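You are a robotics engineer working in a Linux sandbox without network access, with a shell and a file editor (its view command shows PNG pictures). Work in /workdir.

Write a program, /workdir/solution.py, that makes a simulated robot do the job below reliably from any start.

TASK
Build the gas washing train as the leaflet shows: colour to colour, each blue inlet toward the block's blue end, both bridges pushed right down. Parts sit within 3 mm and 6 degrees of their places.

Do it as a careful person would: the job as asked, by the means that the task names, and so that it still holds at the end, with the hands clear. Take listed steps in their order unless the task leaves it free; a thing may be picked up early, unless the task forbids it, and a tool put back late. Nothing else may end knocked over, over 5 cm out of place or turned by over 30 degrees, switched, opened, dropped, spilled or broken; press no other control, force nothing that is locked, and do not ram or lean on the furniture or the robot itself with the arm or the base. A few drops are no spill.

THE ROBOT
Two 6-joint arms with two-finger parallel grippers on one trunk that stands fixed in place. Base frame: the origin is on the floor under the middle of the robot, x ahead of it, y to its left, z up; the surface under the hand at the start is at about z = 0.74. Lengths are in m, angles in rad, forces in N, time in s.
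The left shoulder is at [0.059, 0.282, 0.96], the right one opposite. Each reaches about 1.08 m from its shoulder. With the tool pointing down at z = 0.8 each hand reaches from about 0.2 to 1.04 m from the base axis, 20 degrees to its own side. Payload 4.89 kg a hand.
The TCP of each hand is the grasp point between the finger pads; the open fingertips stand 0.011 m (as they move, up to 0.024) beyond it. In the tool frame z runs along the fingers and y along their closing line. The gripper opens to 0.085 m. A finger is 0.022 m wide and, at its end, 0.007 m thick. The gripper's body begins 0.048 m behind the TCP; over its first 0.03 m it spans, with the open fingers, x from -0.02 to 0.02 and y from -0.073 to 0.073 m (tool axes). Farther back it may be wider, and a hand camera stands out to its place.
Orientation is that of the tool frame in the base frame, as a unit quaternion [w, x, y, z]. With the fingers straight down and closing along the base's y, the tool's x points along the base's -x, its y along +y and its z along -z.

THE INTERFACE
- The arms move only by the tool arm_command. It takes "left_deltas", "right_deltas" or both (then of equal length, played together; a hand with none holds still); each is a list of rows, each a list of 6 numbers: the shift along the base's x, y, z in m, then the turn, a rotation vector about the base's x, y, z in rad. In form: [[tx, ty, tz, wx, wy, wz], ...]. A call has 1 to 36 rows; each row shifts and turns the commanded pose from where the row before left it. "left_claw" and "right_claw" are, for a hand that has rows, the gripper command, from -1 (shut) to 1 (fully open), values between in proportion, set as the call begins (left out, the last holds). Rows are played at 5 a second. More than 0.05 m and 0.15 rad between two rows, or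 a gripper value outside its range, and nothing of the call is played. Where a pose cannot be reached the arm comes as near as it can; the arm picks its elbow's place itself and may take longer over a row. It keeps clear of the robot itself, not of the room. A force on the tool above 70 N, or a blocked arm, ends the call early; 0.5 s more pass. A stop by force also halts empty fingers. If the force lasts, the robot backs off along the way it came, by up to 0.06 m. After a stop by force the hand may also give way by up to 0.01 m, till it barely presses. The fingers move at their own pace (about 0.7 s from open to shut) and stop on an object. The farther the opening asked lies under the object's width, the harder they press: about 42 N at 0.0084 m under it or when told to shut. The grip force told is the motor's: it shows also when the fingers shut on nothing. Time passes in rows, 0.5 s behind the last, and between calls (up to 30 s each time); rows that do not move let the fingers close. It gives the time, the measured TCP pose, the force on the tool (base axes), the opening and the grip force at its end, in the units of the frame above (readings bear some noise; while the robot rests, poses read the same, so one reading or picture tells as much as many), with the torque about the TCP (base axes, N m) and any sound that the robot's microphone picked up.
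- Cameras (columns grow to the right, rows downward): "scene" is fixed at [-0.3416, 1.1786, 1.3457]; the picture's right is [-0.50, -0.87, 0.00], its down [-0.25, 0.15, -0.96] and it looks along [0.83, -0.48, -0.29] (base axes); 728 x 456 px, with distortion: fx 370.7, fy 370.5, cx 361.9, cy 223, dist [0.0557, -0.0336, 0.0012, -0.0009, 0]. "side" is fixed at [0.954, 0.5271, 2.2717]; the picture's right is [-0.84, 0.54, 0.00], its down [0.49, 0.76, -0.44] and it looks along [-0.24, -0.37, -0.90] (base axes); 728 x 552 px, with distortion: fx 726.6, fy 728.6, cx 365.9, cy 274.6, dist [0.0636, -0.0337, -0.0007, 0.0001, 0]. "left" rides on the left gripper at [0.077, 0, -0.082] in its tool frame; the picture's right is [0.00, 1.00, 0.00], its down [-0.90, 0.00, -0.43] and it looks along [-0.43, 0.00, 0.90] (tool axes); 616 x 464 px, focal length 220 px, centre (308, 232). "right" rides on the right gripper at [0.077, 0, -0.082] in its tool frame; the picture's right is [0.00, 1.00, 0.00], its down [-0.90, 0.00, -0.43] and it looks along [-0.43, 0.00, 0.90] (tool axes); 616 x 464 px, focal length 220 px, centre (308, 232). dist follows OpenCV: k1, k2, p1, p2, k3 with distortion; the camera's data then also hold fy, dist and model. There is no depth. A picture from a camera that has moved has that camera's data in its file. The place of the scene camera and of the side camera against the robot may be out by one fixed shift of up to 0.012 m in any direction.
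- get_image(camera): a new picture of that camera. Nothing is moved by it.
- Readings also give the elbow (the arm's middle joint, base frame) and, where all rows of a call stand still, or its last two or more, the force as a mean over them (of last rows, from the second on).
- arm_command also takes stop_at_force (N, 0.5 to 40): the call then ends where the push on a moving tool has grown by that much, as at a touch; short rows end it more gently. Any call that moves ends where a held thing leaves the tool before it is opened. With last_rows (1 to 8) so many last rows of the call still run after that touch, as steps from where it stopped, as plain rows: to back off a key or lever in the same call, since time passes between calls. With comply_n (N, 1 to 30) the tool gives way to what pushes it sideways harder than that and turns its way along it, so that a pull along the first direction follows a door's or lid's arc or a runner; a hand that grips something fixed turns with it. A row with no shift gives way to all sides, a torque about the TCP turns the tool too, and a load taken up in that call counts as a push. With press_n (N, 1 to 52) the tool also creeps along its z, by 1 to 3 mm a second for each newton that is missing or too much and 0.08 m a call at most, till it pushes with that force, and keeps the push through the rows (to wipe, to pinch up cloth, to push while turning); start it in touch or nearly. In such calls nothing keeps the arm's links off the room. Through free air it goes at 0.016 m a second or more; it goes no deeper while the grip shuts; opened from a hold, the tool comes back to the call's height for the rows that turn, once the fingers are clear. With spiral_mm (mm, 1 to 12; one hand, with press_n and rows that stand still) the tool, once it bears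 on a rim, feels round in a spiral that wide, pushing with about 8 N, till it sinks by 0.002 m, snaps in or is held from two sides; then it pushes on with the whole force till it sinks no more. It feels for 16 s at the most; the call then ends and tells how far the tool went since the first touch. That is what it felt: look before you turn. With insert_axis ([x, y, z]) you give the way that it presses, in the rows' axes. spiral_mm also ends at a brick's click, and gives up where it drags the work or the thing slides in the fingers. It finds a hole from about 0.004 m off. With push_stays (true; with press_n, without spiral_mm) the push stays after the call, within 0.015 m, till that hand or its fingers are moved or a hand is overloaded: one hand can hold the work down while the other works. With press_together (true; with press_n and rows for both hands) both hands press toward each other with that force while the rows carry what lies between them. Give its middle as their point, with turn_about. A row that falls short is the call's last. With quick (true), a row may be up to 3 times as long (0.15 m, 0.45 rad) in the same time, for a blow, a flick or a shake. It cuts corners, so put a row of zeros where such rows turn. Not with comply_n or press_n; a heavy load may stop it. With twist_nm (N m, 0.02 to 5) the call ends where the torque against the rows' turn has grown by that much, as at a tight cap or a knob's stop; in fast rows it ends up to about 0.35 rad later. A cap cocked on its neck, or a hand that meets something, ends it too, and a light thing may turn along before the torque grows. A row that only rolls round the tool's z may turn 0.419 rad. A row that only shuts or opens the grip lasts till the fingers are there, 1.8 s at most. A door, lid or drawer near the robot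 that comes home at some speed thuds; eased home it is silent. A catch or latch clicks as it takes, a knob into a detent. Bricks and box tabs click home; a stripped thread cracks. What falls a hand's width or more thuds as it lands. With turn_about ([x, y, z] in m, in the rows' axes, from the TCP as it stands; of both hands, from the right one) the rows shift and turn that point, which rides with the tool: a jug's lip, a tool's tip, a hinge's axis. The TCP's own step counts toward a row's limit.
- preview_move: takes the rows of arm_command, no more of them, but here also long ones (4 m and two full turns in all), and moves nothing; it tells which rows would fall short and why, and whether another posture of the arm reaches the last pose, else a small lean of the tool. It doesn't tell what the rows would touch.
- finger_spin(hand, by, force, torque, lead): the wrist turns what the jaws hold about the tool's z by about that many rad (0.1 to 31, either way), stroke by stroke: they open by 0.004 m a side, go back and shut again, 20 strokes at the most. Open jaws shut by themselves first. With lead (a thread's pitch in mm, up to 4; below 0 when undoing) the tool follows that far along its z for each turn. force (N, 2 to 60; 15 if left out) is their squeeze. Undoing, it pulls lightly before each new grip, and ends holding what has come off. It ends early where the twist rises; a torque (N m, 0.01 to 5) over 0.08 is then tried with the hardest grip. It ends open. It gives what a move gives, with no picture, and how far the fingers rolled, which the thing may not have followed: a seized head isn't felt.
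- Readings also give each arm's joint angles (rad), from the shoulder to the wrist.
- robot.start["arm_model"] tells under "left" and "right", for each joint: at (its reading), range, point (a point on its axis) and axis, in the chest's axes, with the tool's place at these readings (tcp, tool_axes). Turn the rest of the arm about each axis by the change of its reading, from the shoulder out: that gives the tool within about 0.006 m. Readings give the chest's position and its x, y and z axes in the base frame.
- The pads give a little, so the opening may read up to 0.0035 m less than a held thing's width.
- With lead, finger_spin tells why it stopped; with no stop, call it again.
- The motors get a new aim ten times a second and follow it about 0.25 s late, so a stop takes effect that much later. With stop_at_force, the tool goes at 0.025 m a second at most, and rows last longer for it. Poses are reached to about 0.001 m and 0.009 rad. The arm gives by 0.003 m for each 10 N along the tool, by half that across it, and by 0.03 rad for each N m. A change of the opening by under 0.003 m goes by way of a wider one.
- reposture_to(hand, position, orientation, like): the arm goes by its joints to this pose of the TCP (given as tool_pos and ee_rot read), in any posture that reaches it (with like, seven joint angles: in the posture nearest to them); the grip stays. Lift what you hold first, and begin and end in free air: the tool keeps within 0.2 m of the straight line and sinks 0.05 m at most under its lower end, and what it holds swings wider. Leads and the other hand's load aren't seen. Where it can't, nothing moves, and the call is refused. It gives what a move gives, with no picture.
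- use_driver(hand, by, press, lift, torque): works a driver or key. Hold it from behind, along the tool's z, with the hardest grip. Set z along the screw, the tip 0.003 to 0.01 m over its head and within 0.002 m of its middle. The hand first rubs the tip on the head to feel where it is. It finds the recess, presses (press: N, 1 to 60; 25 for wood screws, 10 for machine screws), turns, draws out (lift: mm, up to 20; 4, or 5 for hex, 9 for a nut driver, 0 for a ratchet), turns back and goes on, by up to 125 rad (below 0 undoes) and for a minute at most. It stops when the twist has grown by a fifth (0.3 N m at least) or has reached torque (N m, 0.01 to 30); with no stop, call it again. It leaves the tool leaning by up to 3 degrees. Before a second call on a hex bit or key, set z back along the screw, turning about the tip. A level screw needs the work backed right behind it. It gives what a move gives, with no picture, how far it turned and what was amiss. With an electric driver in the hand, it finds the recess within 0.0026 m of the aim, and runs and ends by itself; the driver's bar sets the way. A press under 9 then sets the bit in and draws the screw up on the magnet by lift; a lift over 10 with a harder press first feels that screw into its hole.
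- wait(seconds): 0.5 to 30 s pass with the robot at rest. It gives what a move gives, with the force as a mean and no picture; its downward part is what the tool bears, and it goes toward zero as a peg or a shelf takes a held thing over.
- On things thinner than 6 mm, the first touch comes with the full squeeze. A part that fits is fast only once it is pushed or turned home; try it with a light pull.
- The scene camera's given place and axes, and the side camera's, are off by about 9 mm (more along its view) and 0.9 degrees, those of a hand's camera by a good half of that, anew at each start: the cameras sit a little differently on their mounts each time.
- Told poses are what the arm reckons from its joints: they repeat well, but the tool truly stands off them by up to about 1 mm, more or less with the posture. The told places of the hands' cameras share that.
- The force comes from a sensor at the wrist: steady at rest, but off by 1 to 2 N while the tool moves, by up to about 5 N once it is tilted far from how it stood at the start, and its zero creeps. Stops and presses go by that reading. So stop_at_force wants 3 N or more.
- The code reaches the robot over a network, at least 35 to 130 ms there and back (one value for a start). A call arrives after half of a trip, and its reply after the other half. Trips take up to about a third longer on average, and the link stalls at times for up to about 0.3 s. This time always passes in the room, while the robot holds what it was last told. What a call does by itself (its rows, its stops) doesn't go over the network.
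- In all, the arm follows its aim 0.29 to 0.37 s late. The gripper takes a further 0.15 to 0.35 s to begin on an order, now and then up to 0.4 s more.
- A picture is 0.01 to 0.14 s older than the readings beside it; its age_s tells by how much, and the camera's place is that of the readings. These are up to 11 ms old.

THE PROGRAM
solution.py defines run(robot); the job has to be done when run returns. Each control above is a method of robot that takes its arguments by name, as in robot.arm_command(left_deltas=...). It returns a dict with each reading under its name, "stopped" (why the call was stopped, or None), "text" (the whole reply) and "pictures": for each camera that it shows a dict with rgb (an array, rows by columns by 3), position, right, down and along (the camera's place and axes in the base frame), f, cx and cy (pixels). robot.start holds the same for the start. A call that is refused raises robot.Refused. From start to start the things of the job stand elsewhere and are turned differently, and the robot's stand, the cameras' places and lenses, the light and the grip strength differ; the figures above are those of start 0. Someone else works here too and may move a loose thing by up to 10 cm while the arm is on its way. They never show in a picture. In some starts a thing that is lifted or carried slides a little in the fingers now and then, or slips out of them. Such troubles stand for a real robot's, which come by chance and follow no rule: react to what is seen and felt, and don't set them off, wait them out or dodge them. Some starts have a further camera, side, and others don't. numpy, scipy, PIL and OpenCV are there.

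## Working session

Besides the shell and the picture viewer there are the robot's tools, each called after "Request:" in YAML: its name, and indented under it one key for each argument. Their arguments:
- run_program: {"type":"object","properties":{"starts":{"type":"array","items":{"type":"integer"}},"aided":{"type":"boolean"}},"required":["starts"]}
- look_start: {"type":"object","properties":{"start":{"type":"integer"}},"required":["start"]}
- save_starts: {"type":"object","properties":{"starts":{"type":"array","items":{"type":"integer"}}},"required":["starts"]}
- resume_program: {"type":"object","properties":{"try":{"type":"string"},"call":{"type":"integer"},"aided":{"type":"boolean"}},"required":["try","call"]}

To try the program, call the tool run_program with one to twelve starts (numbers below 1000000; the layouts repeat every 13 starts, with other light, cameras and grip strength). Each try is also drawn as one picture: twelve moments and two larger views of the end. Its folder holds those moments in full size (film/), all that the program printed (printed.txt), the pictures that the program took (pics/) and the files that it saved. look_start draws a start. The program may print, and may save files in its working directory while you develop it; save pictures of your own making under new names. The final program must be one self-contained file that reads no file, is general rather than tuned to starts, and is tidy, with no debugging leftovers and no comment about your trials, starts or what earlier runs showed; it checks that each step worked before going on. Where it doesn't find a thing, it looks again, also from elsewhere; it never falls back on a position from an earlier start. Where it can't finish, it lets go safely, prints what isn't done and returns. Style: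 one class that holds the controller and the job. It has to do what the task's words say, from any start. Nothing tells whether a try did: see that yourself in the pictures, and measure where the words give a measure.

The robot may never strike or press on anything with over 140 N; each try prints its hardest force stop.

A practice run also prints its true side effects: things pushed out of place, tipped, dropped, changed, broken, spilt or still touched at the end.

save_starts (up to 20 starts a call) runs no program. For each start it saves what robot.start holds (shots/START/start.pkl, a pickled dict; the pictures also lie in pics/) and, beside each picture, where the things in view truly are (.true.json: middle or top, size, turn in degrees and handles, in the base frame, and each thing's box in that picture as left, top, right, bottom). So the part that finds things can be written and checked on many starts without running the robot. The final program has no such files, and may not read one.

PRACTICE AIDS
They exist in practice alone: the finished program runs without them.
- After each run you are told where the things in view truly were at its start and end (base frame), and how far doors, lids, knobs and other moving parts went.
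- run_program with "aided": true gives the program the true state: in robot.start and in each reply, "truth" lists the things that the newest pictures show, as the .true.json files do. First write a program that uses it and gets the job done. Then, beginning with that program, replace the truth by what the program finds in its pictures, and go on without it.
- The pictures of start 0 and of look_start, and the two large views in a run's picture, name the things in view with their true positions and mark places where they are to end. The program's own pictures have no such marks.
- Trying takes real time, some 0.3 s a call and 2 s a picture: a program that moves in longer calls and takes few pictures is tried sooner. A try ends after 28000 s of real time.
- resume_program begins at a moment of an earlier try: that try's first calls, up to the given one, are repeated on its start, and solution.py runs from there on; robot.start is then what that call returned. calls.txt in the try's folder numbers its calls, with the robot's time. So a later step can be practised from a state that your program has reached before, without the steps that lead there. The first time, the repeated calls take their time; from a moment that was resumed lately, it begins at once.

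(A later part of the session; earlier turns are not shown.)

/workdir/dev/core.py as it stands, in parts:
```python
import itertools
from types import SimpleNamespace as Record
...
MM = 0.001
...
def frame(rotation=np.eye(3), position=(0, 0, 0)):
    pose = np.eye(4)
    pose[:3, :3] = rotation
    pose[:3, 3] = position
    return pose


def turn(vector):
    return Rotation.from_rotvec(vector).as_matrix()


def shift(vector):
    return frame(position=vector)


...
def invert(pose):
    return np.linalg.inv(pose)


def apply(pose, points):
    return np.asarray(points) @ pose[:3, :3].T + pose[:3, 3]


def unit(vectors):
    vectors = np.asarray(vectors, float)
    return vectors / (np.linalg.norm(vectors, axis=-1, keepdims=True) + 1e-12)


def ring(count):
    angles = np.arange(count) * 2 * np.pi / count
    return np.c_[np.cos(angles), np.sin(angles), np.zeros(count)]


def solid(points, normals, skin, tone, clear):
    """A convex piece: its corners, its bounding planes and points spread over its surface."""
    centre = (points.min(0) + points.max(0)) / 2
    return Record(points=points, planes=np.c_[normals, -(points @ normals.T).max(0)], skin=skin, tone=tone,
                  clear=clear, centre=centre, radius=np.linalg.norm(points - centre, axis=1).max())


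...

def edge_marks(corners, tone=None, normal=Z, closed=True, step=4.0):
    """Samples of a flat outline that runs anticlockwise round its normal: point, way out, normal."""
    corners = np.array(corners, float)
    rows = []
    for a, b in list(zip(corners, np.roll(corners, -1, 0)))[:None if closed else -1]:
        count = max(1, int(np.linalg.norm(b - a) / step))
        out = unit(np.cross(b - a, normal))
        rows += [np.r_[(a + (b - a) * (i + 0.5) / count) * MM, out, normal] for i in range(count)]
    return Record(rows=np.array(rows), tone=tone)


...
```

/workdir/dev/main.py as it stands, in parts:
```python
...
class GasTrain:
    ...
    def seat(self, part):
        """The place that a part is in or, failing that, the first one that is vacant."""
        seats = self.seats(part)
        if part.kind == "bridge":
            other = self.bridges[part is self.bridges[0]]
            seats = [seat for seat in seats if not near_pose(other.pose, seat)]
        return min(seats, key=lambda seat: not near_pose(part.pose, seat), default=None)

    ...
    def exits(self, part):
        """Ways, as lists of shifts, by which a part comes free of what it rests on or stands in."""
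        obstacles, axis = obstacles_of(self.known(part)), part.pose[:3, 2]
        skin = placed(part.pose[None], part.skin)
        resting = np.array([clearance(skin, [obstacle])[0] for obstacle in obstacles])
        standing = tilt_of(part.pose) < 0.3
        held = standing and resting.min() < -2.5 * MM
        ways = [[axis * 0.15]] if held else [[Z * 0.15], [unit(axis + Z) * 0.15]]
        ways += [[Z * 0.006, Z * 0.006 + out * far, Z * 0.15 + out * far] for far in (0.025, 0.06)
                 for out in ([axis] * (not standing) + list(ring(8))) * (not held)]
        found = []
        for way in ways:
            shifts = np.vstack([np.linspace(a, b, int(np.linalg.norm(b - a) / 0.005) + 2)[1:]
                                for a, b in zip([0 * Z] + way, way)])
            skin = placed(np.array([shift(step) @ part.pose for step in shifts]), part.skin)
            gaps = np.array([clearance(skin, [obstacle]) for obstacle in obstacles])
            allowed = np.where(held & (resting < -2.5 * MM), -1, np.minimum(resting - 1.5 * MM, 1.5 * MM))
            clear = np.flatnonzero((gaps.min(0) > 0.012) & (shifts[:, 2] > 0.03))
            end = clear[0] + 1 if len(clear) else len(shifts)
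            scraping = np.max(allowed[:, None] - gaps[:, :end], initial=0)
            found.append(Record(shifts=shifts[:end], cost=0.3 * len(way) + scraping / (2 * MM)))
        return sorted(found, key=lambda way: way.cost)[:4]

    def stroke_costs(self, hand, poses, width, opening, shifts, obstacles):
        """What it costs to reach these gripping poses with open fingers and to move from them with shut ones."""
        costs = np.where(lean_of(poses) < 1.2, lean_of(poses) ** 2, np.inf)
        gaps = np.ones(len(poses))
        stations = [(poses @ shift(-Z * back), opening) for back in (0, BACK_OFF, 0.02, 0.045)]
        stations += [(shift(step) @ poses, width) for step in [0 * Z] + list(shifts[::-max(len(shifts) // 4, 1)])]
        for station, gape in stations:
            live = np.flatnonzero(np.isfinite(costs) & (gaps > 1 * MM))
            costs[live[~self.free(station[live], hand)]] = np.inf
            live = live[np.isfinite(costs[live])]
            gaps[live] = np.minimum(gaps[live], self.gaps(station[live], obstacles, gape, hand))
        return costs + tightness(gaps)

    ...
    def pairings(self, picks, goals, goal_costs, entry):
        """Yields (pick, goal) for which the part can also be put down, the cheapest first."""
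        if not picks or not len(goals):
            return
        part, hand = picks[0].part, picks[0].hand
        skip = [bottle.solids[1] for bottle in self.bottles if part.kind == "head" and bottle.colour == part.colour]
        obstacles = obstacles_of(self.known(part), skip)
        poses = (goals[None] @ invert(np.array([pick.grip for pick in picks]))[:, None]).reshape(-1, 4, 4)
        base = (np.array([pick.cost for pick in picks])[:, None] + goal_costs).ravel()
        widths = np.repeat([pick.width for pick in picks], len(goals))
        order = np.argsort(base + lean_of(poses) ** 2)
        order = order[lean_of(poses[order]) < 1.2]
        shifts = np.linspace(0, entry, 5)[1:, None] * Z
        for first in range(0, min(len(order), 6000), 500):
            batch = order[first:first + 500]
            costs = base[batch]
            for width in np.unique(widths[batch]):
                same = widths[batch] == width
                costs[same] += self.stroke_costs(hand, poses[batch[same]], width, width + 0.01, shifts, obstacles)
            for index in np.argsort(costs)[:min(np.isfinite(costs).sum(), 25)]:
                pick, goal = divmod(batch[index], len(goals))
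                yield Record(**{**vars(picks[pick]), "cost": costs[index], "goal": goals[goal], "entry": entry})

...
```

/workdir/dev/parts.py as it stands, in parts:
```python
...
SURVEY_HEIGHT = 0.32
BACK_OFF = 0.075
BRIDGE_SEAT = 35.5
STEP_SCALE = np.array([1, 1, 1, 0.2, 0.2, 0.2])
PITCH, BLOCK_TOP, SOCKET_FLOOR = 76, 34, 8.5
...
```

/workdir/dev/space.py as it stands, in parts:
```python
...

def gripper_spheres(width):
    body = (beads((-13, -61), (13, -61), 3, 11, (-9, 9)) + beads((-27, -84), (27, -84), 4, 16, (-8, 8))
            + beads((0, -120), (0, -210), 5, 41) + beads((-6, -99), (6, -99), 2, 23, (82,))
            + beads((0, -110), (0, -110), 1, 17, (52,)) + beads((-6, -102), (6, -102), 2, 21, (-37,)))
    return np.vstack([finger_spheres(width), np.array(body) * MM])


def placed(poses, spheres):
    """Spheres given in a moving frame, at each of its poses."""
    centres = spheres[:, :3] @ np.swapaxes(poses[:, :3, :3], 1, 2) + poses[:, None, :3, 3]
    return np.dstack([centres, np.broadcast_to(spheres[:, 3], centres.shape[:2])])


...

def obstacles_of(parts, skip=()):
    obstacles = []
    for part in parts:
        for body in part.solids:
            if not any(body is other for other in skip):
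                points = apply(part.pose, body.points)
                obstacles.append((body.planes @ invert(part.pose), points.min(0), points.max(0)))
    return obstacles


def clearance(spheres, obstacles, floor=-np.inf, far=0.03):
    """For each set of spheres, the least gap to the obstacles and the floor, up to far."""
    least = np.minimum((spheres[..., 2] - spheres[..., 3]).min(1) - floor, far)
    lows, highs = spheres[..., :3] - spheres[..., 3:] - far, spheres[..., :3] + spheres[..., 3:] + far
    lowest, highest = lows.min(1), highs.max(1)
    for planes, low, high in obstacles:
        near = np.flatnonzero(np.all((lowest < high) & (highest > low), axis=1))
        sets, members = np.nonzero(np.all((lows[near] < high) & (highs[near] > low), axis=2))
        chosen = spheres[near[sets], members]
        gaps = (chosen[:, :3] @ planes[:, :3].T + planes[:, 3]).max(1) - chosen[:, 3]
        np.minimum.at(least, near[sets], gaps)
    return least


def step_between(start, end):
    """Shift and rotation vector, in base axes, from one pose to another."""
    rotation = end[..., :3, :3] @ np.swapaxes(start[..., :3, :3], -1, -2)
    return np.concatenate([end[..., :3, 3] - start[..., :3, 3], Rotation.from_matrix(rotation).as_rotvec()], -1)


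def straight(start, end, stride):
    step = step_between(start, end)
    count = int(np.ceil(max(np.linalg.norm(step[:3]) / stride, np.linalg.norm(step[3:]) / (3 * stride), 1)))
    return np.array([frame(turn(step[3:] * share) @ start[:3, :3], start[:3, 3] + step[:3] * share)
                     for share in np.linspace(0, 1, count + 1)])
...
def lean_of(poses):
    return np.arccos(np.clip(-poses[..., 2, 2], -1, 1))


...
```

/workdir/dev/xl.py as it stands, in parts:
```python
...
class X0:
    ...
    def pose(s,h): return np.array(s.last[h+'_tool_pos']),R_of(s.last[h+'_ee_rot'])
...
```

```bash
cd /workdir; cat dev/search.py dev/devrun.py dev/mock.py dev/t4.py dev/truth.py dev/du.py
```

```text
from parts import *


def new_view(picture, trim, gains):
    """A hand camera's picture with its colour maps; .open is 1 where the picture may be used."""
    image = picture["rgb"].astype(np.float32) * gains
    axes = Rotation.from_matrix(np.c_[picture["right"], picture["down"], picture["along"]]).as_matrix()
    return Record(told=frame(axes, picture["position"]), trim=trim, image=image, maps=tone_maps(image),
                  open=np.pad(np.ones(np.subtract(image.shape[:2], 8), np.float32), 4), focal=picture["f"],
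                  centre=np.array([picture["cx"], picture["cy"]]) - 0.5)


def mask_out(view, spheres, margin):
    local = apply(invert(camera_pose(view)), spheres[:, :3])
    ahead = local[:, 2] > 0.03
    radii = (spheres[ahead, 3] + margin) * view.focal / local[ahead, 2] + 3
    for pixel, radius in zip(project(view, local[ahead]).round().astype(int).tolist(), radii.astype(int).tolist()):
        cv2.circle(view.open, pixel, radius, 0, -1)


def new_grid(low, high, step):
    return Record(low=np.array(low[:2], float), step=step,
                  size=tuple(np.ceil((np.array(high[:2]) - low[:2]) / step).astype(int)))


def plan_map(view, image, grid, z):
    """The picture as it falls on the level z; rows run along y and columns along x."""
    to_camera = invert(camera_pose(view))
    local = np.c_[to_camera[:3, :2] * grid.step, apply(to_camera, np.r_[grid.low, z])]
    lens = np.array([[view.focal, 0, view.centre[0]], [0, view.focal, view.centre[1]], [0, 0, 1]])
    return cv2.warpPerspective(image, lens @ local, grid.size, flags=cv2.INTER_LINEAR | cv2.WARP_INVERSE_MAP)


def worth(view):
    """How much each pixel tells about the table top: nothing where it looks level or shows the gripper."""
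    rows, columns = np.indices(view.open.shape)
    rays = unit(np.dstack([columns - view.centre[0], rows - view.centre[1], np.full(rows.shape, view.focal)]))
    return (view.open * ramp(-rays @ camera_pose(view)[2, :3], 0.3, 0.6)).astype(np.float32)


def peaks(scores, spread, count):
    """Indices of the highest local maxima, the best first."""
    found = np.argwhere((scores == ndimage.maximum_filter(scores, spread)) & (scores > 0))
    return found[np.argsort(-scores[tuple(found.T)])[:count]]


def standing_guesses(part, views, low, high, count=4):
    """Likely poses of a thing that stands on the table, from the edges and colours of its marks."""
    grid, fine = new_grid(low, high, 5 * MM), new_grid(np.array(low) - 1.25 * MM, high, 2.5 * MM)
    weights = [worth(view) for view in views]
    border = 50
    levels = {}

    def level(z, tone):
        if (z, tone) not in levels:
            total, seen = 0.0, 0.0
            for view, weight in zip(views, weights):
                share = plan_map(view, weight, grid, TABLE + z)
                if tone:
                    values = plan_map(view, view.maps[tone], fine, TABLE + z)
                    values = cv2.resize(cv2.dilate(values, np.ones((3, 3))), grid.size, interpolation=cv2.INTER_AREA)
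                else:
                    plan = plan_map(view, view.image, fine, TABLE + z)
                    along_x, along_y = (cv2.Sobel(plan, -1, *order) / 4 for order in ((1, 0), (0, 1)))
                    doubled = np.dstack([(along_x ** 2 - along_y ** 2).sum(2), 2 * (along_x * along_y).sum(2)])
                    doubled /= np.linalg.norm(doubled, axis=2, keepdims=True) + 25 ** 2
                    values = cv2.resize(cv2.GaussianBlur(doubled, (0, 0), 1), grid.size, interpolation=cv2.INTER_AREA)
                    values = values[..., 0] + 1j * values[..., 1]
                total, seen = total + values * share, seen + share
            levels[z, tone] = np.pad(total / (seen + 0.5), border)
        return levels[z, tone]

    probes = []
    for marks in part.marks:
        for point, out, _ in marks.rows[::4].reshape(-1, 3, 3):
            if abs(out[2]) < 0.01 or abs(out[0]) < 0.01:
                probes.append((point, np.arctan2(out[1], out[0]), level(round(point[2], 2), None)))
            if marks.tone:
                inside = point - out * (5 * MM)
                probes.append((inside, None, level(round(inside[2], 2), marks.tone)))
    yaws = np.radians(np.arange(0, 360, 4))
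    scores = np.zeros((len(yaws),) + grid.size[::-1], np.float32)
    for score, yaw in zip(scores, yaws):
        for point, angle, values in probes:
            column, row = np.round(turn(Z * yaw) @ point / grid.step).astype(int)[:2] + border
            window = values[row:row + grid.size[1], column:column + grid.size[0]]
            score += window if angle is None else (window * np.complex64(np.exp(-2j * (angle + yaw)))).real
    return [upright(np.r_[grid.low + np.array([column, row]) * grid.step, TABLE], yaws[index])
            for index, row, column in peaks(scores, 9, count)]


def hit_heights(view, parts):
    """For each pixel, the height at which its ray first meets an opaque solid of the parts."""
    camera = camera_pose(view)
    heights = np.zeros(view.open.shape, np.float32)
    for part in parts:
        for body in part.solids:
            if body.clear:
                continue
            flat = pixels_of(view, apply(part.pose, body.points))
            low, high = (np.clip(corner, 0, heights.shape[::-1]).astype(int) for corner in (flat.min(0), flat.max(0) + 2))
            rows, columns = np.mgrid[low[1]:high[1], low[0]:high[0]]
            rays = np.stack([columns - view.centre[0], rows - view.centre[1], 0 * rows + view.focal], -1) @ camera[:3, :3].T
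            planes = body.planes @ invert(part.pose)
            slope = (rays @ planes[:, :3].T).astype(np.float32)
            crossing = -np.float32(planes @ camera[:, 3]) / np.where(np.abs(slope) < 1e-6, 1e-6, slope)
            enter = np.where(slope < -1e-6, crossing, 0).max(2)
            hit = enter < np.where(slope >= -1e-6, crossing, 9).min(2)
            window = heights[low[1]:high[1], low[0]:high[0]]
            window[:] = np.maximum(window, hit * (camera[2, 3] + enter * rays[..., 2]))
    return heights


def tone_volume(views, screens, low, high):
    """How strongly the views that see a place show each tone there; cells are indexed by z, y and x."""
    grid = new_grid(low, high, 3 * MM)
    levels = np.arange(low[2], high[2], grid.step)
    totals = np.zeros((len(levels),) + grid.size[::-1] + (len(TONES) + 1,), np.float32)
    for view in views:
        layers = np.dstack([view.maps[tone] for tone in TONES] + [np.ones_like(view.open)]) * worth(view)[..., None]
        heights = hit_heights(view, screens)
        for total, z in zip(totals, levels):
            total += plan_map(view, layers, grid, z) * (plan_map(view, heights, grid, z) < z)[..., None]
    tones = {tone: totals[..., index] / (totals[..., -1] + 0.7) for index, tone in enumerate(TONES)}
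    return Record(low=np.array(low, float), step=grid.step, tones=tones)


def orientations(kind):
    if kind == "bottle":
        return np.array([turn(axis * np.pi / 2) for axis in ring(24)])
    angles = [(yaw, tilt, spin - yaw) for tilt in np.arange(0, 121, 10)
              for yaw in np.linspace(0, 360, int(36 * np.sin(np.radians(tilt))) + 1, endpoint=False)
              for spin in np.arange(0, 360, 12)]
    return Rotation.from_euler("ZYZ", angles, degrees=True).as_matrix()


def sign_scores(part, volume, rotations, origins):
    scores = 0.0
    for sign in part.signs:
        points = sign.points @ np.swapaxes(rotations, 1, 2) + origins[:, None]
        cells = np.moveaxis((points - volume.low) / volume.step, 2, 0)[::-1]
        scores = scores + sign.weight * ndimage.map_coordinates(volume.tones[sign.tone], cells, order=1).sum(1)
    return scores


def upright_guesses(part, volume, z, count):
    """Likely poses of a part that stands upright with its origin at the height z."""
    level = int(round((z + part.anchor[2] - volume.low[2]) / volume.step))
    if not 0 <= level < len(volume.tones[part.tone]):
        return []
    plan = ndimage.gaussian_filter(volume.tones[part.tone][level], part.blob / volume.step)
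    cells = np.argwhere(plan > (0.015 if part.kind == "bottle" else 0.3))
    origins = np.c_[volume.low[:2] + cells[:, ::-1] * volume.step, np.full(len(cells), z)]
    yaws = np.arange(0, 2 * np.pi, 9 if part.kind == "bottle" else 0.2)
    scores = np.zeros(plan.shape + yaws.shape)
    for index, yaw in enumerate(yaws):
        scores[cells[:, 0], cells[:, 1], index] = sign_scores(part, volume, turn(Z * yaw)[None], origins)
    return [upright(np.r_[volume.low[:2] + np.array([column, row]) * volume.step, z], yaws[index])
            for row, column, index in peaks(scores, 9, count)]


def tumbled_guesses(part, volume, table, count):
    """Likely poses of a part that lies or leans: its orientations are tried round each blob of its colour."""
    coarse = ndimage.uniform_filter(volume.tones[part.tone], 2)[::2, ::2, ::2]
    blobs = peaks(ndimage.gaussian_filter(coarse, part.blob / volume.step / 2, mode="constant"), 3, count + 4)
    rotations = orientations(part.kind)
    drops = (part.skin[:, :3] @ rotations[:, 2].T).min(0)
    nudges = np.array(list(itertools.product((-1, 0, 1), repeat=3))) * part.blob * 0.45
    found = []
    for blob in volume.low + (2 * blobs[:, ::-1] - 0.5) * volume.step:
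        origins = blob - rotations @ part.anchor
        scores = sign_scores(part, volume, rotations, origins) - (origins[:, 2] + drops < table - 12 * MM)
        best = np.repeat(np.argsort(-scores)[:150], len(nudges))
        origins = origins[best] + np.resize(nudges, (len(best), 3))
        scores = sign_scores(part, volume, rotations[best], origins) - (origins[:, 2] + drops[best] < table - 6 * MM)
        for _ in range(3):
            index = np.argmax(scores)
            found.append((scores[index], frame(rotations[best[index]], origins[index])))
            scores[np.einsum("nij,ij->n", rotations[best], rotations[best[index]]) > 2.7] = -9
    return [pose for score, pose in sorted(found, key=lambda entry: -entry[0])[:count] if score > 0.1]
# development wrapper: logging around the real class
import sys,pickle,time,traceback
import numpy as np
from main import *
np.set_printoptions(precision=4,suppress=True,linewidth=200)
def fmt(w):
    if isinstance(w,Record) and hasattr(w,'solids'):
        if w.pose is None: return f'<{w.name} none>'
        R=w.pose[:3,:3]
        return '<%s %s yaw %.1f tilt %.1f sup %.2f/%d>'%(w.name,np.round(w.pose[:3,3]*1000,1),np.degrees(yaw_of(w.pose)),np.degrees(np.arccos(np.clip(R[2,2],-1,1))),w.support,w.samples)
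    if isinstance(w,(float,np.floating)): return '%.4g'%w
    return str(w)
class Dev(GasTrain):
    def __init__(s,robot):
        s.log=[]; s.t0=time.time(); s.calls=0
        super().__init__(robot)
    def note(s,*w): print('[%d p%d t%.0f]'%(s.calls,len(s.log)-1,s.reading['time_s']),*map(fmt,w),flush=True)
    def view_of(s,hand,picture):
        v=super().view_of(hand,picture); v.index=len(s.log)
        s.log.append(dict(hand=hand,picture=picture,reading={k:v for k,v in s.reading.items() if k not in('pictures','arm_model')},calibrated=hand in s.calibrated,
            poses=[None if p.pose is None else p.pose.copy() for p in s.everything()]))
        return v
    def everything(s): return [s.block,s.rack,s.leaflet]+s.loose if hasattr(s,'loose') else []
    def picture(s):
        s.calls+=1; return super().picture()
    def follow(s,poses,width=None,**o):
        s.calls+=(len(poses)+35)//36
        ok=super().follow(poses,width,**o); r=s.reading; h=s.hand
        extra=[l for l in r['text'].split('\n') if not l.startswith(('left','right','chest','time'))]
        if o or extra or width==0: s.note('  move',len(poses),o,r[h+'_tool_pos'],'F',r[h+'_ft_force'],'w',r[h+'_width'],extra or '')
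        return ok
    def save(s):
        pickle.dump(dict(log=s.log,trims=s.trims,table=s.table,start={k:v for k,v in s.robot.start.items() if k!='truth'},poses=[p.pose for p in s.everything()]),open('log.pkl','wb'))
        print('real time %.0f s, cpu %.0f s'%(time.time()-s.t0,time.process_time()))
import sys,pickle; sys.path.insert(0,'/workdir/dev')
from devrun import *
class Mock:
    def __init__(s,start):
        s.start=pickle.load(open(f'/workdir/shots/{start}/start.pkl','rb')); s.r=dict(s.start)
    def arm_command(s,**k):
        for h in HANDS:
            if h+'_deltas' in k:
                w,x,y,z=s.r[h+'_ee_rot']; R=Rotation.from_quat([x,y,z,w]); p=np.array(s.r[h+'_tool_pos'])
                for row in k[h+'_deltas']:
                    assert np.linalg.norm(row[:3])<.05 and np.linalg.norm(row[3:])<.15,row
                    p=p+row[:3]; R=Rotation.from_rotvec(row[3:])*R
                x,y,z,w=R.as_quat(); s.r=dict(s.r); s.r[h+'_ee_rot']=[w,x,y,z]; s.r[h+'_tool_pos']=list(p)
                s.r['time_s']+=len(k[h+'_deltas'])*.2+.5
                if h+'_claw' in k: s.r[h+'_width']=(k[h+'_claw']+1)/2*OPEN
        s.r['stopped']=None; s.r['text']='time'; return s.r
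    def get_image(s,camera): return {'pictures':s.start['pictures']}
def replay(run,upto=None):
    """controller with the logged views of a run"""
    D=pickle.load(open(f'/workdir/runs/{run}/log.pkl','rb'))
    m=Mock.__new__(Mock); m.start=D['start']; m.r=dict(D['start']); j=Dev(m); j.D=D
    for h in HANDS: j.trims[h][:]=D['trims'][h]
    j.table=D['table']; j.all=list(j.views)
    for e in D['log'][2:upto]:
        j.reading=m.r=e['reading']; j.hand=e['hand']; j.calibrated.add(e['hand']); j.all.append(j.view_of(e['hand'],e['picture']))
    j.views=j.all[-16:]
    for p,q in zip(j.everything(),D['poses'] if upto is None or upto>=len(D['log']) else D['log'][upto]['poses']): p.pose=q
    return j
CENTRE={'bottle':52.5,'bridge':23,'red head':3.5,'yellow head':-16.5,'green head':-16.5}
def against(part,pose,T):
    """distance (mm) from the nearest true thing of that name, tilt difference"""
    c=apply(pose,[0,0,CENTRE.get(part.name,CENTRE.get(part.kind))*MM])
    C=[t for t in T if t['name'].split()[-1]==part.kind and (part.colour or 'glass') in t['name'] and 'wash' not in t['name']]
    t=min(C,key=lambda t:np.linalg.norm(c-t['centre']))
    return 1000*np.linalg.norm(c-t['centre']),np.degrees(np.arccos(np.clip(pose[2,2],-1,1)))-t['tilt']
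import sys; sys.path.insert(0,'dev')
from mock import *
from truth import truth
import os
for s in map(int,sys.argv[1:]):
    j=replay(f'007_start{s}'); T=truth(s); V=j.all[2:]; j.note=lambda *a:None
    f=f'v/poses{s}.pkl'
    if not os.path.exists(f):
        j.find_loose(j.loose,V,(j.block.pose[:3,3]+j.rack.pose[:3,3])/2,.55); pickle.dump([p.pose for p in j.loose],open(f,'wb'))
        print('L',s,['-' if p.pose is None else '%.0f,%.0f'%against(p,p.pose,T) for p in j.loose])
    for p,q in zip(j.loose,pickle.load(open(f,'rb'))): p.pose=q
    j.table_points=[p.pose[:3,3] for p in j.known()]; j.room_points.append(j.shoulder('left')+(.3,0,0))
    out=[]
    for p in j.loose:
        for k in range(4):
            if p.pose is None: break
            t=time.time()
            try: pl,fin=j.plan(p)
            except Setback as e: out.append('!!'+str(e)); p.pose=j.seat(p); break
            G=invert(pl.grip)
            out.append('%s%s %s c%.1f l%.0f/%.0f o%.0f%s%s'%(pl.part.name[0]+pl.part.kind[:2],'' if fin else '~',pl.hand[0],pl.cost,np.degrees(lean_of(pl.part.pose@G)),np.degrees(lean_of(pl.goal@G)),(pl.opening-pl.width)*1000,
               ' turn' if fin and p.kind=='head' and abs(yaw_of(invert(j.seat(p))@pl.goal))>.01 else '',' %.0fs'%(time.time()-t) if time.time()-t>3 else ''))
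            pl.part.pose=j.seat(p) if fin else pl.goal
            if fin: break
        else: p.pose=j.seat(p)
    print('L',s,' | '.join(out),flush=True)
import json,glob
def truth(s):
    T={}
    for f in sorted(glob.glob(f'/workdir/shots/{s}/pics/*.true.json')):
        for t in json.load(open(f))['things']:
            T[(t['name'],tuple(t['centre']))]=t
    return list(T.values())
if __name__=='__main__':
    for s in range(13):
        print('L',s,'; '.join('%s %s y%d t%d'%(''.join(w[0] for w in t['name'].split()),[int(round(1000*c)) for c in t['centre']],t['yaw'],t['tilt']) for t in sorted(truth(s),key=lambda t:t['name'].split()[-1]) if any(k in t['name'] for k in('bottle','bridge','rack','leaf'))).replace(', ',','))
# dev utilities
import pickle,cv2,numpy as np,sys
from core import *
from xl import R_of
np.set_printoptions(precision=4,suppress=True,linewidth=170)
def mkview(h,st,p,trim,gains=None):
    if gains is None: gains=white_gains(p['rgb'])
    image=p['rgb'].astype('f4')*gains
    C=np.c_[p['right'],p['down'],p['along']]; C=Rotation.from_matrix(C).as_matrix()
    dark=(cv2.blur(p['rgb'].max(2),(3,3))<50).astype('u1'); dark[:260]=0
    dark=cv2.morphologyEx(dark,cv2.MORPH_OPEN,np.ones((7,7),'u1'))
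    op=1-cv2.dilate(dark,np.ones((25,25),'u1')); op[:4]=op[-4:]=0; op[:,:4]=op[:,-4:]=0
    return Record(hand=h,told=frame(C,p['position']),trim=trim,image=image,maps=tone_maps(image),open=op.astype('f4'),focal=p['f'],centre=np.array([p['cx']-.5,p['cy']-.5]),
      tool=frame(R_of(st[h+'_ee_rot']),st[h+'_tool_pos']),width=st[h+'_width'])
def loadviews(run,trims):
    L=pickle.load(open(f'/workdir/runs/{run}/log.pkl','rb'))
    g={}
    for h,st,r in L: g.setdefault(h,[]).append(white_gains(r['pictures'][h]['rgb']))
    return [mkview(h,st,r['pictures'][h],trims[h],np.median(g[h],0)) for h,st,r in L]
def mkpart(solids,marks,pose,slack=None):
    return Record(solids=solids,marks=marks,pose=pose,basis=np.eye(4),slack=np.array(slack if slack is not None else [FREE]*6,float))
def overlay(view,parts,size=400,half=None,centre=None,others=()):
    G=[g for p in parts for g in outlines(p,view,[o for o in list(parts)+list(others) if o is not p])]
    if centre is None:
        px=np.vstack([g[2] for g in G]) if G else pixels_of(view,parts[0].pose[None,:3,3])
        c=(px.min(0)+px.max(0))/2; half=half or max(px.max(0)-px.min(0))/2+12
    else: c=pixels_of(view,np.array(centre))
    k=size/2/half
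    M=np.array([[k,0,size/2-k*c[0]],[0,k,size/2-k*c[1]]])
    im=cv2.warpAffine(np.clip(view.image[...,::-1],0,255).astype('u1'),M,(size,size),flags=cv2.INTER_CUBIC)
    for tone,P,px,n in G:
        for q in px: cv2.circle(im,tuple(np.int32(((q-c)*k+size/2)*16)),14,(255,0,255) if tone!='red' else (0,255,0),-1,cv2.LINE_AA,4)
    return im
def sheet(path,ims,cols):
    ims=list(ims)
    while len(ims)%cols: ims.append(ims[0]*0)
    cv2.imwrite(path,np.vstack([np.hstack(ims[j:j+cols]) for j in range(0,len(ims),cols)]))
def residuals(part,views,others=()):
    out={}
    for v in views:
        for k,(tone,P,px,n) in enumerate(outlines(part,v,list(others))):
            m,s=find_edges(v,tone,px,n,2)
            out.setdefault(tone,[]).extend(m[s>.3])
    return {t:(round(float(np.median(m)),2),round(float(np.median(np.abs(m))),2),len(m)) for t,m in out.items() if len(m)}
def shape_fit(build,params,pose,views,others=(),fixed=(),iters=6,slack=None):
    """alternate: joint GN over pose and shape parameters (mm)."""
    params=dict(params); names=[k for k in params if k not in fixed]
    for it in range(iters):
        part=build(params); part.pose=pose
        if slack is not None: part.slack=np.array(slack,float)
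        reach=3 if it<2 else 1.5
        refine([part],views,others,reaches=(reach,)); pose=part.pose
        rows=[];ms=[];ws=[]
        var=[]
        for k in names:
            q=dict(params); q[k]+=0.02; p2=build(q); p2.pose=pose; var.append(p2)
        for j in range(6):
            p2=build(params); e=np.zeros(6); e[j]=2e-5 if j<3 else 4e-4; p2.pose=pose@twist(e); var.append(p2)
        from scipy.spatial import cKDTree
        for v in views:
            G=outlines(part,v,list(others))
            if not G: continue
            px=np.vstack([g[2] for g in G]); n=np.vstack([g[3] for g in G])
            E=[find_edges(v,g[0],g[2],g[3],reach) for g in G]
            J=[]
            for p2 in var:
                G2=outlines(p2,v,list(others)); px2=np.vstack([g[2] for g in G2]); n2=np.vstack([g[3] for g in G2])
                d,i=cKDTree(np.c_[px2,n2]).query(np.c_[px,n])
                J.append(np.where(d<0.3,np.sum((px2[i]-px)*n,1),0)/0.02)
            rows.append(np.array(J).T); ms.append(np.concatenate([e[0] for e in E])); ws.append(ramp(np.concatenate([e[1] for e in E]),.12,.45))
        J=np.vstack(rows); m=np.concatenate(ms); w=np.concatenate(ws); s=np.zeros(J.shape[1])
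        reg=np.ones(len(s))*.5
        if slack is not None: reg[-6:]=[.5 if a>1e-4 else 1e9 for a in slack]
        for sc in (1.5,1,.6,.5):
            r=w/(1+((m-J@s)/sc)**2)**2
            H=J.T@(J*r[:,None])+np.diag(reg); s=np.linalg.solve(H,J.T@(r*m))
        for k,d in zip(names,s): params[k]+=d
        pose=pose@twist(s[-6:]*np.r_[[1e-3]*3,[.02]*3])
    sd=np.sqrt(np.diag(np.linalg.inv(H)))*.5
    print({k:'%.2f±%.2f'%(params[k],d) for k,d in zip(names,sd)},'pos',pose[:3,3],'sup %.2f'%part.support)
    part=build(params); part.pose=pose
    return params,part
```

View /workdir/start0/pics/000_side.png

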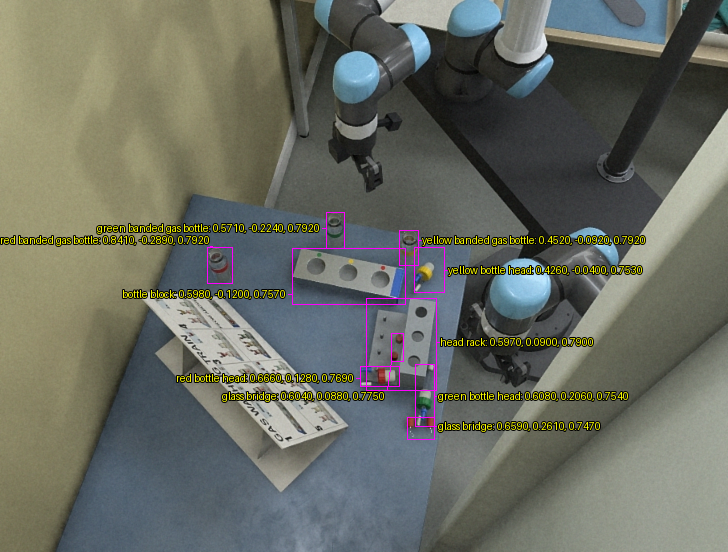

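```bash
cd /workdir; sed -n 275,290p dev/main.py; python3 dev/truth.py; ls runs runs/007_start0 runs/007_start0/*/ | head -60; cat shots/0/pics/000_side.true.json | head -c 2500
```

```text
        self.calibrated.add(self.hand)

    def find_block(self):
        """Looks for the block with both hands, if need be turning them and moving them to other places."""
        rough = (FREE, FREE, 0.01, 0.02, 0.02, FREE)
        for yaw in (None, 0.0, -1.2, 1.2, -2.4, 2.4):
            for hand in HANDS[::-1]:
                self.hand = hand
                pose = frame(tool_down(yaw or 0), np.r_[self.tool()[:2, 3], self.table + SURVEY_HEIGHT + 0.06])
                if yaw is not None and self.route(self.tool(), pose, OPEN) is not None:
                    self.travel(pose)
                view = self.picture()
                if self.find_standing(self.block, [view], view.told[:3, 3], 0.75, rough):
                    return
        raise Setback("the block is not to be seen")

L 0 bb [598,-120,757] y-46 t0; rbgb [841,-289,792] y-5 t0; ybgb [452,-92,792] y-15 t0; gbgb [571,-224,792] y-12 t0; gb [604,88,775] y-139 t0; gb [659,261,747] y-34 t99; rbh [666,128,769] y60 t90; ybh [426,-40,753] y71 t79; gbh [608,206,754] y-7 t81; hr [597,90,790] y-42 t0
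L 1 bb [565,-203,757] y-37 t0; rbgb [838,-357,792] y-111 t0; ybgb [468,-10,792] y98 t0; gbgb [543,-33,792] y136 t0; gb [630,12,781] y45 t0; gb [686,69,781] y45 t0; rbh [650,-21,757] y-24 t90; ybh [563,56,823] y-45 t0; gbh [707,121,763] y151 t73; gtl [979,-43,873] y-89 t0; hr [627,71,790] y-45 t0
L 2 bb [651,-186,757] y-39 t0; rbgb [627,-306,792] y87 t0; ybgb [492,-27,792] y62 t0; gbgb [462,-151,792] y-165 t0; gb [621,11,781] y41 t0; gb [685,90,775] y-154 t0; rbh [782,149,757] y-131 t80; ybh [557,59,823] y-49 t0; gbh [475,-103,754] y96 t84; hr [622,70,790] y-49 t0
L 3 bb [582,-170,757] y155 t0; rbgb [796,-284,792] y-167 t0; ybgb [668,218,792] y31 t0; gbgb [441,-33,792] y-75 t0; ewb [762,705,990] y-87 t0; gb [629,10,775] y46 t0; gb [697,59,781] y45 t0; rwbc [765,737,1046] y-87 t0; rbh [653,126,843] y-45 t0; ybh [466,19,755] y-105 t82; gbh [707,205,754] y3 t84; hr [638,62,790] y-45 t0
L 4 bb [641,-140,757] y-46 t0; rbgb [622,-315,792] y-5 t0; ybgb [471,-129,792] y-36 t0; gbgb [483,39,792] y-43 t0; gb [641,3,781] y45 t0; gb [660,177,763] y-45 t0; rbh [672,216,756] y18 t90; ybh [574,47,823] y-45 t0; gbh [613,87,823] y-45 t0; hr [638,62,790] y-45 t0
L 5 bb [338,-527,757] y93 t0; rbgb [270,-727,792] y178 t0; ybgb [415,-316,792] y170 t0; gbgb [310,-360,792] y-90 t0; gb [505,-451,781] y0 t0; gb [592,-424,775] y14 t0; rbh [518,-596,756] y-120 t90; ybh [720,-350,754] y-55 t83; gbh [468,-329,754] y128 t81; gtl [675,-702,873] y-128 t0; hr [545,-407,790] y-90 t0
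L 6 bb [390,-567,757] y-93 t0; rbgb [358,-783,792] y-103 t0; ybgb [302,-584,792] y160 t0; gbgb [337,-330,792] y-158 t0; gb [505,-451,781] y0 t0; gb [543,-420,775] y-175 t0; rbh [782,-428,756] y-102 t90; ybh [332,-458,754] y177 t83; gbh [670,-312,754] y-80 t82; hr [545,-408,790] y-90 t0
L 7 bb [419,-572,757] y85 t0; rbgb [475,-766,792] y55 t0; ybgb [418,-395,792] y84 t0; gbgb [328,-390,792] y101 t0; gb [523,-481,775] y-29 t0; gb [660,-494,775] y26 t0; rbh [651,-422,843] y-90 t0; ybh [758,-503,755] y-167 t85; gbh [595,-422,823] y-90 t0; hr [595,-457,790] y-90 t0
L 8 bb [665,-213,757] y-54 t0; rbgb [879,-356,792] y30 t0; ybgb [563,-247,792] y142 t0; gbgb [495,-211,792] y-5 t0; gb [695,-65,781] y40 t0; gb [732,4,775] y74 t0; rbh [490,-148,756] y49 t78; ybh [524,-53,754] y-44 t83; gbh [838,115,754] y129 t84; gtl [1030,-148,873] y-86 t0; hr [698,-6,790] y-50 t0
L 9 bb [646,-121,757] y-90 t0; rbgb [669,-422,792] y145 t0; ybgb [555,16,792] y-138 t0; gbgb [533,-220,792] y-177 t0; gb [756,-38,781] y2 t0; gb [889,-15,770] y-132 t17; rbh [870,89,757] y90 t90; ybh [736,40,823] y-88 t0; gbh [792,42,823] y-88 t0; hr [794,7,790] y-88 t0
L 10 bb [406,-533,757] y-89 t0; rbgb [319,-374,792] y69 t0; ybgb [406,-287,792] y148 t0; gbgb [317,-603,792] y123 t0; gb [505,-401,781] y0 t0; gb [585,-401,781] y0 t0; rbh [761,-281,756] y-86 t90; ybh [339,-280,756] y-134 t90; gbh [545,-323,823] y-90 t0; gtl [699,-667,873] y-130 t0; hr [545,-358,790] y-90 t0
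L 11 bb [377,-555,757] y-86 t0; rbgb [296,-841,792] y-147 t0; ybgb [331,-358,792] y153 t0; gbgb [280,-431,792] y-56 t0; gb [509,-418,775] y-145 t0; gb [593,-441,781] y4 t0; rbh [751,-327,756] y-71 t83; ybh [291,-494,753] y118 t79; gbh [426,-440,754] y-142 t81; hr [550,-400,790] y-86 t0
L 12 bb [394,-500,757] y-85 t0; rbgb [299,-661,792] y-98 t0; ybgb [290,-590,792] y-158 t0; gbgb [307,-301,792] y-65 t0; gb [505,-401,781] y0 t0; gb [585,-401,781] y0 t0; rbh [293,-352,757] y162 t82; ybh [651,-368,806] y141 t16; gbh [307,-387,754] y-41 t82; gtl [681,-665,873] y-121 t0; hr [545,-358,790] y-90 t0
runs:
003_start4
004_start5
005_start17
006_start4
007_start0
007_start1
007_start10
007_start11
007_start2
007_start3
007_start4
007_start5
007_start6
007_start7
007_start8
007_start9

runs/007_start0:
calls.txt
film
film.png
log.pkl
pics
printed.txt
solution.py

runs/007_start0/film/:
00_0s.png
01_8s.png
02_8s.png
03_15s.png
04_15s.png
05_21s.png
06_21s.png
07_29s.png
08_29s.png
09_36s.png
10_36s.png
11_36s.png

runs/007_start0/pics/:
000_left.json
000_left.png
000_right.json
000_right.png
000_scene.json
000_scene.png
000_side.json
000_side.png
004_right.json
004_right.png
006_right.json
006_right.png
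009_right.json
009_right.png
011_right.json
011_right.png
014_right.json
014_right.png
{"time_s": 0.0, "things": [{"name": "bottle block", "centre": [0.598, -0.12, 0.757], "size": [0.248, 0.076, 0.034], "yaw": -46.0, "tilt": 0, "foot_top_z": [0.74, 0.774], "box": [292, 248, 405, 304]}, {"name": "red banded gas bottle", "centre": [0.841, -0.289, 0.792], "size": [0.042, 0.042, 0.105], "yaw": -5.0, "tilt": 0, "foot_top_z": [0.74, 0.845], "box": [207, 247, 232, 283]}, {"name": "red bottle head", "centre": [0.666, 0.128, 0.769], "size": [0.045, 0.034, 0.097], "yaw": 60.0, "tilt": 90, "foot_top_z": [0.741, 0.797], "box": [360, 366, 399, 386]}, {"name": "yellow banded gas bottle", "centre": [0.452, -0.092, 0.792], "size": [0.042, 0.042, 0.105], "yaw": -15.0, "tilt": 0, "foot_top_z": [0.74, 0.845], "box": [399, 230, 418, 265]}, {"name": "yellow bottle head", "centre": [0.426, -0.04, 0.753], "size": [0.045, 0.034, 0.137], "yaw": 71.0, "tilt": 79, "foot_top_z": [0.715, 0.792], "box": [414, 247, 444, 292]}, {"name": "green banded gas bottle", "centre": [0.571, -0.224, 0.792], "size": [0.042, 0.042, 0.105], "yaw": -12.0, "tilt": 0, "foot_top_z": [0.74, 0.845], "box": [326, 212, 344, 248]}, {"name": "green bottle head", "centre": [0.608, 0.206, 0.754], "size": [0.045, 0.034, 0.137], "yaw": -7.0, "tilt": 81, "foot_top_z": [0.718, 0.79], "box": [415, 364, 434, 426]}, {"name": "glass bridge", "centre": [0.604, 0.088, 0.775], "size": [0.058, 0.016, 0.046], "yaw": -139.0, "tilt": 0, "foot_top_z": [0.752, 0.798], "box": [391, 333, 403, 361]}, {"name": "glass bridge", "centre": [0.659, 0.261, 0.747], "size": [0.058, 0.016, 0.046], "yaw": -34.0, "tilt": 99, "foot_top_z": [0.736, 0.758], "box": [407, 417, 434, 439]}, {"name": "head rack", "centre": [0.597, 0.09, 0.79], "size": [0.125, 0.17, 0.1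], "yaw": -42.0, "tilt": 0, "foot_top_z": [0.74, 0.84], "box": [366, 298, 436, 390]}, {"name": "right hotplate plug", "centre": [0.628, 0.529, 0.786], "size": [0.036, 0.052, 0.051], "yaw": -45.0, "tilt": 90, "foot_top_z": [0.76, 0.812]}]}
```

```bash
cd /workdir; python3 - <<'E'
import re
p='dev/core.py'; s=open(p).read()
old=s[s.index('def solid('):s.index('def edge_marks')]
new='''def solid(points, sides, skin, pose, tone=None, clear=False):
    """A convex piece: its corners, its faces, closer bounds with bevels, and points spread over its surface."""
    normals = np.vstack([ring(sides), Z, -Z, unit(ring(8) + Z), unit(ring(8) - Z), ring(4) @ turn(Z * np.pi / 4)])
    points, normals = apply(pose, points), normals @ pose[:3, :3].T
    centre, bounds = (points.min(0) + points.max(0)) / 2, np.c_[normals, -(points @ normals.T).max(0)]
    return Record(points=points, planes=bounds[:sides + 2], bounds=bounds, skin=apply(pose, skin), tone=tone,
                  clear=clear, centre=centre, radius=np.linalg.norm(points - centre, axis=1).max())


def lathe(profile, x=0.0, y=0.0, z=0.0, lean=0.0, tone=None, clear=False):
    """A round piece from (radius, height) pairs in millimetres, its axis leaning toward x."""
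    radii, heights = np.array(profile).T * MM
    points = np.vstack([ring(36) * radius + Z * height for radius, height in zip(radii, heights)])
    skin = np.vstack([ring(int(radii.max() / MM) + 2) * np.interp(height, heights, radii) + Z * height
                      for height in np.linspace(heights[0], heights[-1], int(np.ptp(heights) / (6 * MM)) + 2)])
    return solid(points, 12, skin, frame(turn(Y * np.radians(lean)), np.array([x, y, z]) * MM), tone, clear)


def box(xs, ys, zs, pose=np.eye(4)):
    points = np.array(list(itertools.product(xs, ys, zs))) * MM
    return solid(points, 4, points, pose)


'''
s=s.replace(old,new); open(p,'w').write(s)

p='dev/space.py'; s=open(p).read()
old=s[s.index('def obstacles_of('):s.index('def step_between')]
new='''def obstacles_of(parts, skip=()):
    """For each part its bounding box, and the bounding planes of its pieces."""
    obstacles = []
    for part in parts:
        bodies = [body for body in part.solids if not any(body is other for other in skip)]
        corners = apply(part.pose, np.vstack([body.points for body in bodies]))
        obstacles.append(Record(low=corners.min(0)[:, None], high=corners.max(0)[:, None],
                                pieces=[(body.bounds @ invert(part.pose)).astype(np.float32) for body in bodies]))
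    return obstacles


def piece_gaps(spheres, obstacles, far=0.03):
    """For each piece of the obstacles and each set of spheres, the least gap between them, up to far."""
    columns = np.ascontiguousarray(spheres.reshape(-1, 4).T, np.float32)
    lows, highs = columns[:3] - (columns[3] + far), columns[:3] + (columns[3] + far)
    rows = [np.full(len(spheres), far)]
    for obstacle in obstacles:
        near = np.flatnonzero(np.all((lows < obstacle.high) & (highs > obstacle.low), axis=0))
        sets, starts = np.unique(near // spheres.shape[1], return_index=True)
        chosen = columns[:, near]
        for planes in obstacle.pieces:
            rows.append(rows[0].copy())
            if len(near):
                gaps = (planes[:, :3] @ chosen[:3] + planes[:, 3:]).max(0) - chosen[3]
                rows[-1][sets] = np.minimum(np.minimum.reduceat(gaps, starts), far)
    return np.array(rows)


def clearance(spheres, obstacles, floor=-np.inf, far=0.03):
    """For each set of spheres, the least gap to the obstacles and the floor, up to far."""
    return np.minimum(piece_gaps(spheres, obstacles, far).min(0), (spheres[..., 2] - spheres[..., 3]).min(1) - floor)


'''
s=s.replace(old,new)
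s=s.replace("def gripper_spheres(width):","@functools.lru_cache(64)\ndef gripper_spheres(width):")
open(p,'w').write(s)
p='dev/core.py'; s=open(p).read(); s=s.replace("import itertools","import functools\nimport itertools",1); open(p,'w').write(s)

p='dev/main.py'; s=open(p).read()
s=s.replace('''        skin = placed(part.pose[None], part.skin)
        resting = np.array([clearance(skin, [obstacle])[0] for obstacle in obstacles])
''','''        resting = piece_gaps(placed(part.pose[None], part.skin), obstacles)[:, 0]
''')
s=s.replace('''            skin = placed(np.array([shift(step) @ part.pose for step in shifts]), part.skin)
            gaps = np.array([clearance(skin, [obstacle]) for obstacle in obstacles])
''','''            gaps = piece_gaps(placed(np.array([shift(step) @ part.pose for step in shifts]), part.skin), obstacles)
''')
s=s.replace("costs = np.where(lean_of(poses) < 1.2, lean_of(poses) ** 2, np.inf)","costs = np.where(lean_of(poses) < MOST_LEAN, lean_of(poses) ** 2, np.inf)")
s=s.replace("order = order[lean_of(poses[order]) < 1.2]","order = order[lean_of(poses[order]) < MOST_LEAN]")
open(p,'w').write(s)
p='dev/parts.py'; s=open(p).read(); s=s.replace("BACK_OFF = 0.075\n","BACK_OFF = 0.075\nMOST_LEAN = 1.6\n"); open(p,'w').write(s)
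p='dev/t4.py'; s=open(p).read(); s=s.replace("if p.pose is None: break","if p.pose is None or j.seat(p) is None: break"); open(p,'w').write(s)
E
(timeout 500 python3 dev/t4.py 0 1 2 3 4 5 > v/a.txt 2>&1 &  timeout 500 python3 dev/t4.py 6 7 8 9 10 11 > v/b.txt 2>&1; wait); cat v/a.txt v/b.txt
```

```text
L 0 rbo r c0.4 l0/0 o16 | ybo r c0.4 l0/0 o16 | gbo r c0.4 l0/0 o16 | bbr~ r c3.9 l48/45 o16 9s | !!the red head cannot be gripped | yhe r c2.6 l14/65 o16 turn 3s | !!the green head cannot be gripped | bbr r c0.3 l0/0 o16 | !!the bridge cannot be gripped
L 1 rbo r c0.4 l0/0 o16 | ybo r c0.4 l0/0 o16 4s | gbo r c0.5 l0/0 o16 | rhe~ r c5.9 l19/19 o8 3s | rhe r c2.2 l25/65 o16 | yhe r c1.3 l0/0 o16 | bbr~ r c3.4 l45/45 o16 5s | bbr~ r c0.6 l0/0 o16 7s | !!the green head cannot be gripped | bbr r c0.3 l0/0 o16 | bbr r c0.3 l0/0 o16
L 2 rbo r c0.4 l0/0 o16 | ybo r c0.4 l0/0 o16 | gbo r c0.4 l0/0 o16 | rhe r c2.2 l6/75 o16 | yhe r c1.2 l0/0 o16 | ghe~ r c4.2 l6/8 o16 7s | ghe r c2.9 l17/65 o16 turn | bbr r c0.5 l0/0 o16 | bbr~ r c1.9 l1/0 o16 7s | bbr r c0.3 l0/0 o16
L 3 rbo r c0.4 l0/0 o16 | ybo r c0.5 l0/0 o16 | gbo r c0.4 l0/0 o16 | rhe r c1.0 l1/0 o16 | yhe r c2.2 l57/24 o16 | ghe~ r c3.5 l8/9 o16 12s | ghe r c2.3 l8/75 o16 | bbr~ r c2.3 l1/0 o16 7s | bbr r c0.3 l0/0 o16 | bbr r c0.4 l1/0 o16
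L 4 rbo r c0.4 l0/0 o16 | ybo r c0.4 l0/0 o16 | gbo r c0.4 l0/0 o16 | rhe r c4.9 l17/75 o8 turn 9s | yhe r c1.5 l12/12 o16 | ghe r c1.2 l0/0 o16 | bbr r c0.8 l1/0 o16 | bbr~ r c2.1 l14/15 o16 3s | bbr r c0.3 l0/0 o16
L 5 rbo r c0.4 l0/0 o16 | ybo r c0.4 l0/0 o16 | gbo r c0.4 l0/0 o16 | rhe r c2.8 l16/75 o16 | yhe r c2.8 l18/65 o16 turn | bbr~ r c0.5 l1/0 o16 3s | !!the green head cannot be gripped | bbr r c0.3 l0/0 o16 | bbr~ r c3.5 l17/15 o16 4s | bbr r c0.3 l0/0 o16
L 6 rbo r c0.4 l0/0 o16 | ybo r c0.4 l0/0 o16 | gbo r c0.4 l0/0 o16 | rhe~ r c4.0 l5/5 o16 6s | rhe r c3.5 l16/75 o16 turn | !!the yellow head cannot be gripped | ghe r c3.1 l8/75 o16 turn | bbr r c0.5 l2/0 o16 | bbr~ r c3.3 l16/15 o16 26s | bbr r c0.3 l0/0 o16
L 7 ['0,0', '1,0', '1,0', '1,0', '1,0', '2,0', '1,1', '1,1']
L 7 rbo r c0.4 l0/0 o16 | ybo r c0.4 l0/0 o16 | gbo r c0.4 l0/0 o16 | rhe r c1.6 l12/12 o16 | yhe r c2.4 l22/65 o16 | ghe r c1.3 l0/0 o16 | bbr r c1.5 l23/24 o16 | bbr~ r c2.6 l14/15 o16 13s | bbr r c0.3 l0/0 o16
L 8 ['2,0', '1,0', '2,0', '3,-0', '3,-1', '2,1', '2,1', '1,1']
L 8 rbo r c0.4 l0/0 o16 | ybo r c0.4 l0/0 o16 | gbo r c0.4 l0/0 o16 | rhe r c1.4 l33/45 o16 | yhe r c1.6 l37/45 o16 | ghe l c3.3 l10/75 o16 turn | bbr r c0.7 l1/0 o16 | !!the bridge cannot be gripped
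L 9 ['1,0', '0,0', '1,0', '2,2', '1,0', '1,0', '1,1', '2,0']
L 9 rbo r c0.4 l0/0 o16 | ybo r c0.4 l0/0 o16 | gbo r c0.4 l0/0 o16 | bbr~ r c1.3 l28/45 o16 8s | !!the red head cannot be gripped | yhe r c1.5 l12/12 o16 | ghe r c1.2 l0/0 o16 | bbr r c0.6 l1/0 o16 3s | bbr r c0.3 l0/0 o16
L 10 ['2,0', '2,0', '2,0', '1,-1', '3,-1', '3,0', '2,1', '2,1']
L 10 rbo r c0.4 l0/0 o16 | ybo r c0.4 l0/0 o16 | gbo r c0.4 l0/0 o16 | rhe~ r c4.1 l5/5 o16 5s | rhe r c3.4 l16/75 o16 turn | yhe r c3.4 l15/75 o16 turn | ghe r c1.2 l0/0 o16 | bbr r c0.5 l1/0 o16 | bbr r c0.5 l1/0 o16
L 11 ['1,0', '1,0', '1,0', '2,-1', '1,-0', '1,-1', '1,1', '1,1']
L 11 rbo r c0.4 l0/0 o16 | ybo r c0.4 l0/0 o16 | gbo r c0.5 l12/12 o16 | rhe r c3.0 l8/75 o16 turn | yhe~ r c5.3 l26/23 o8 | yhe r c2.4 l37/45 o16 turn | !!the green head cannot be gripped | bbr r c0.7 l1/0 o16 | !!the bridge cannot be gripped
```

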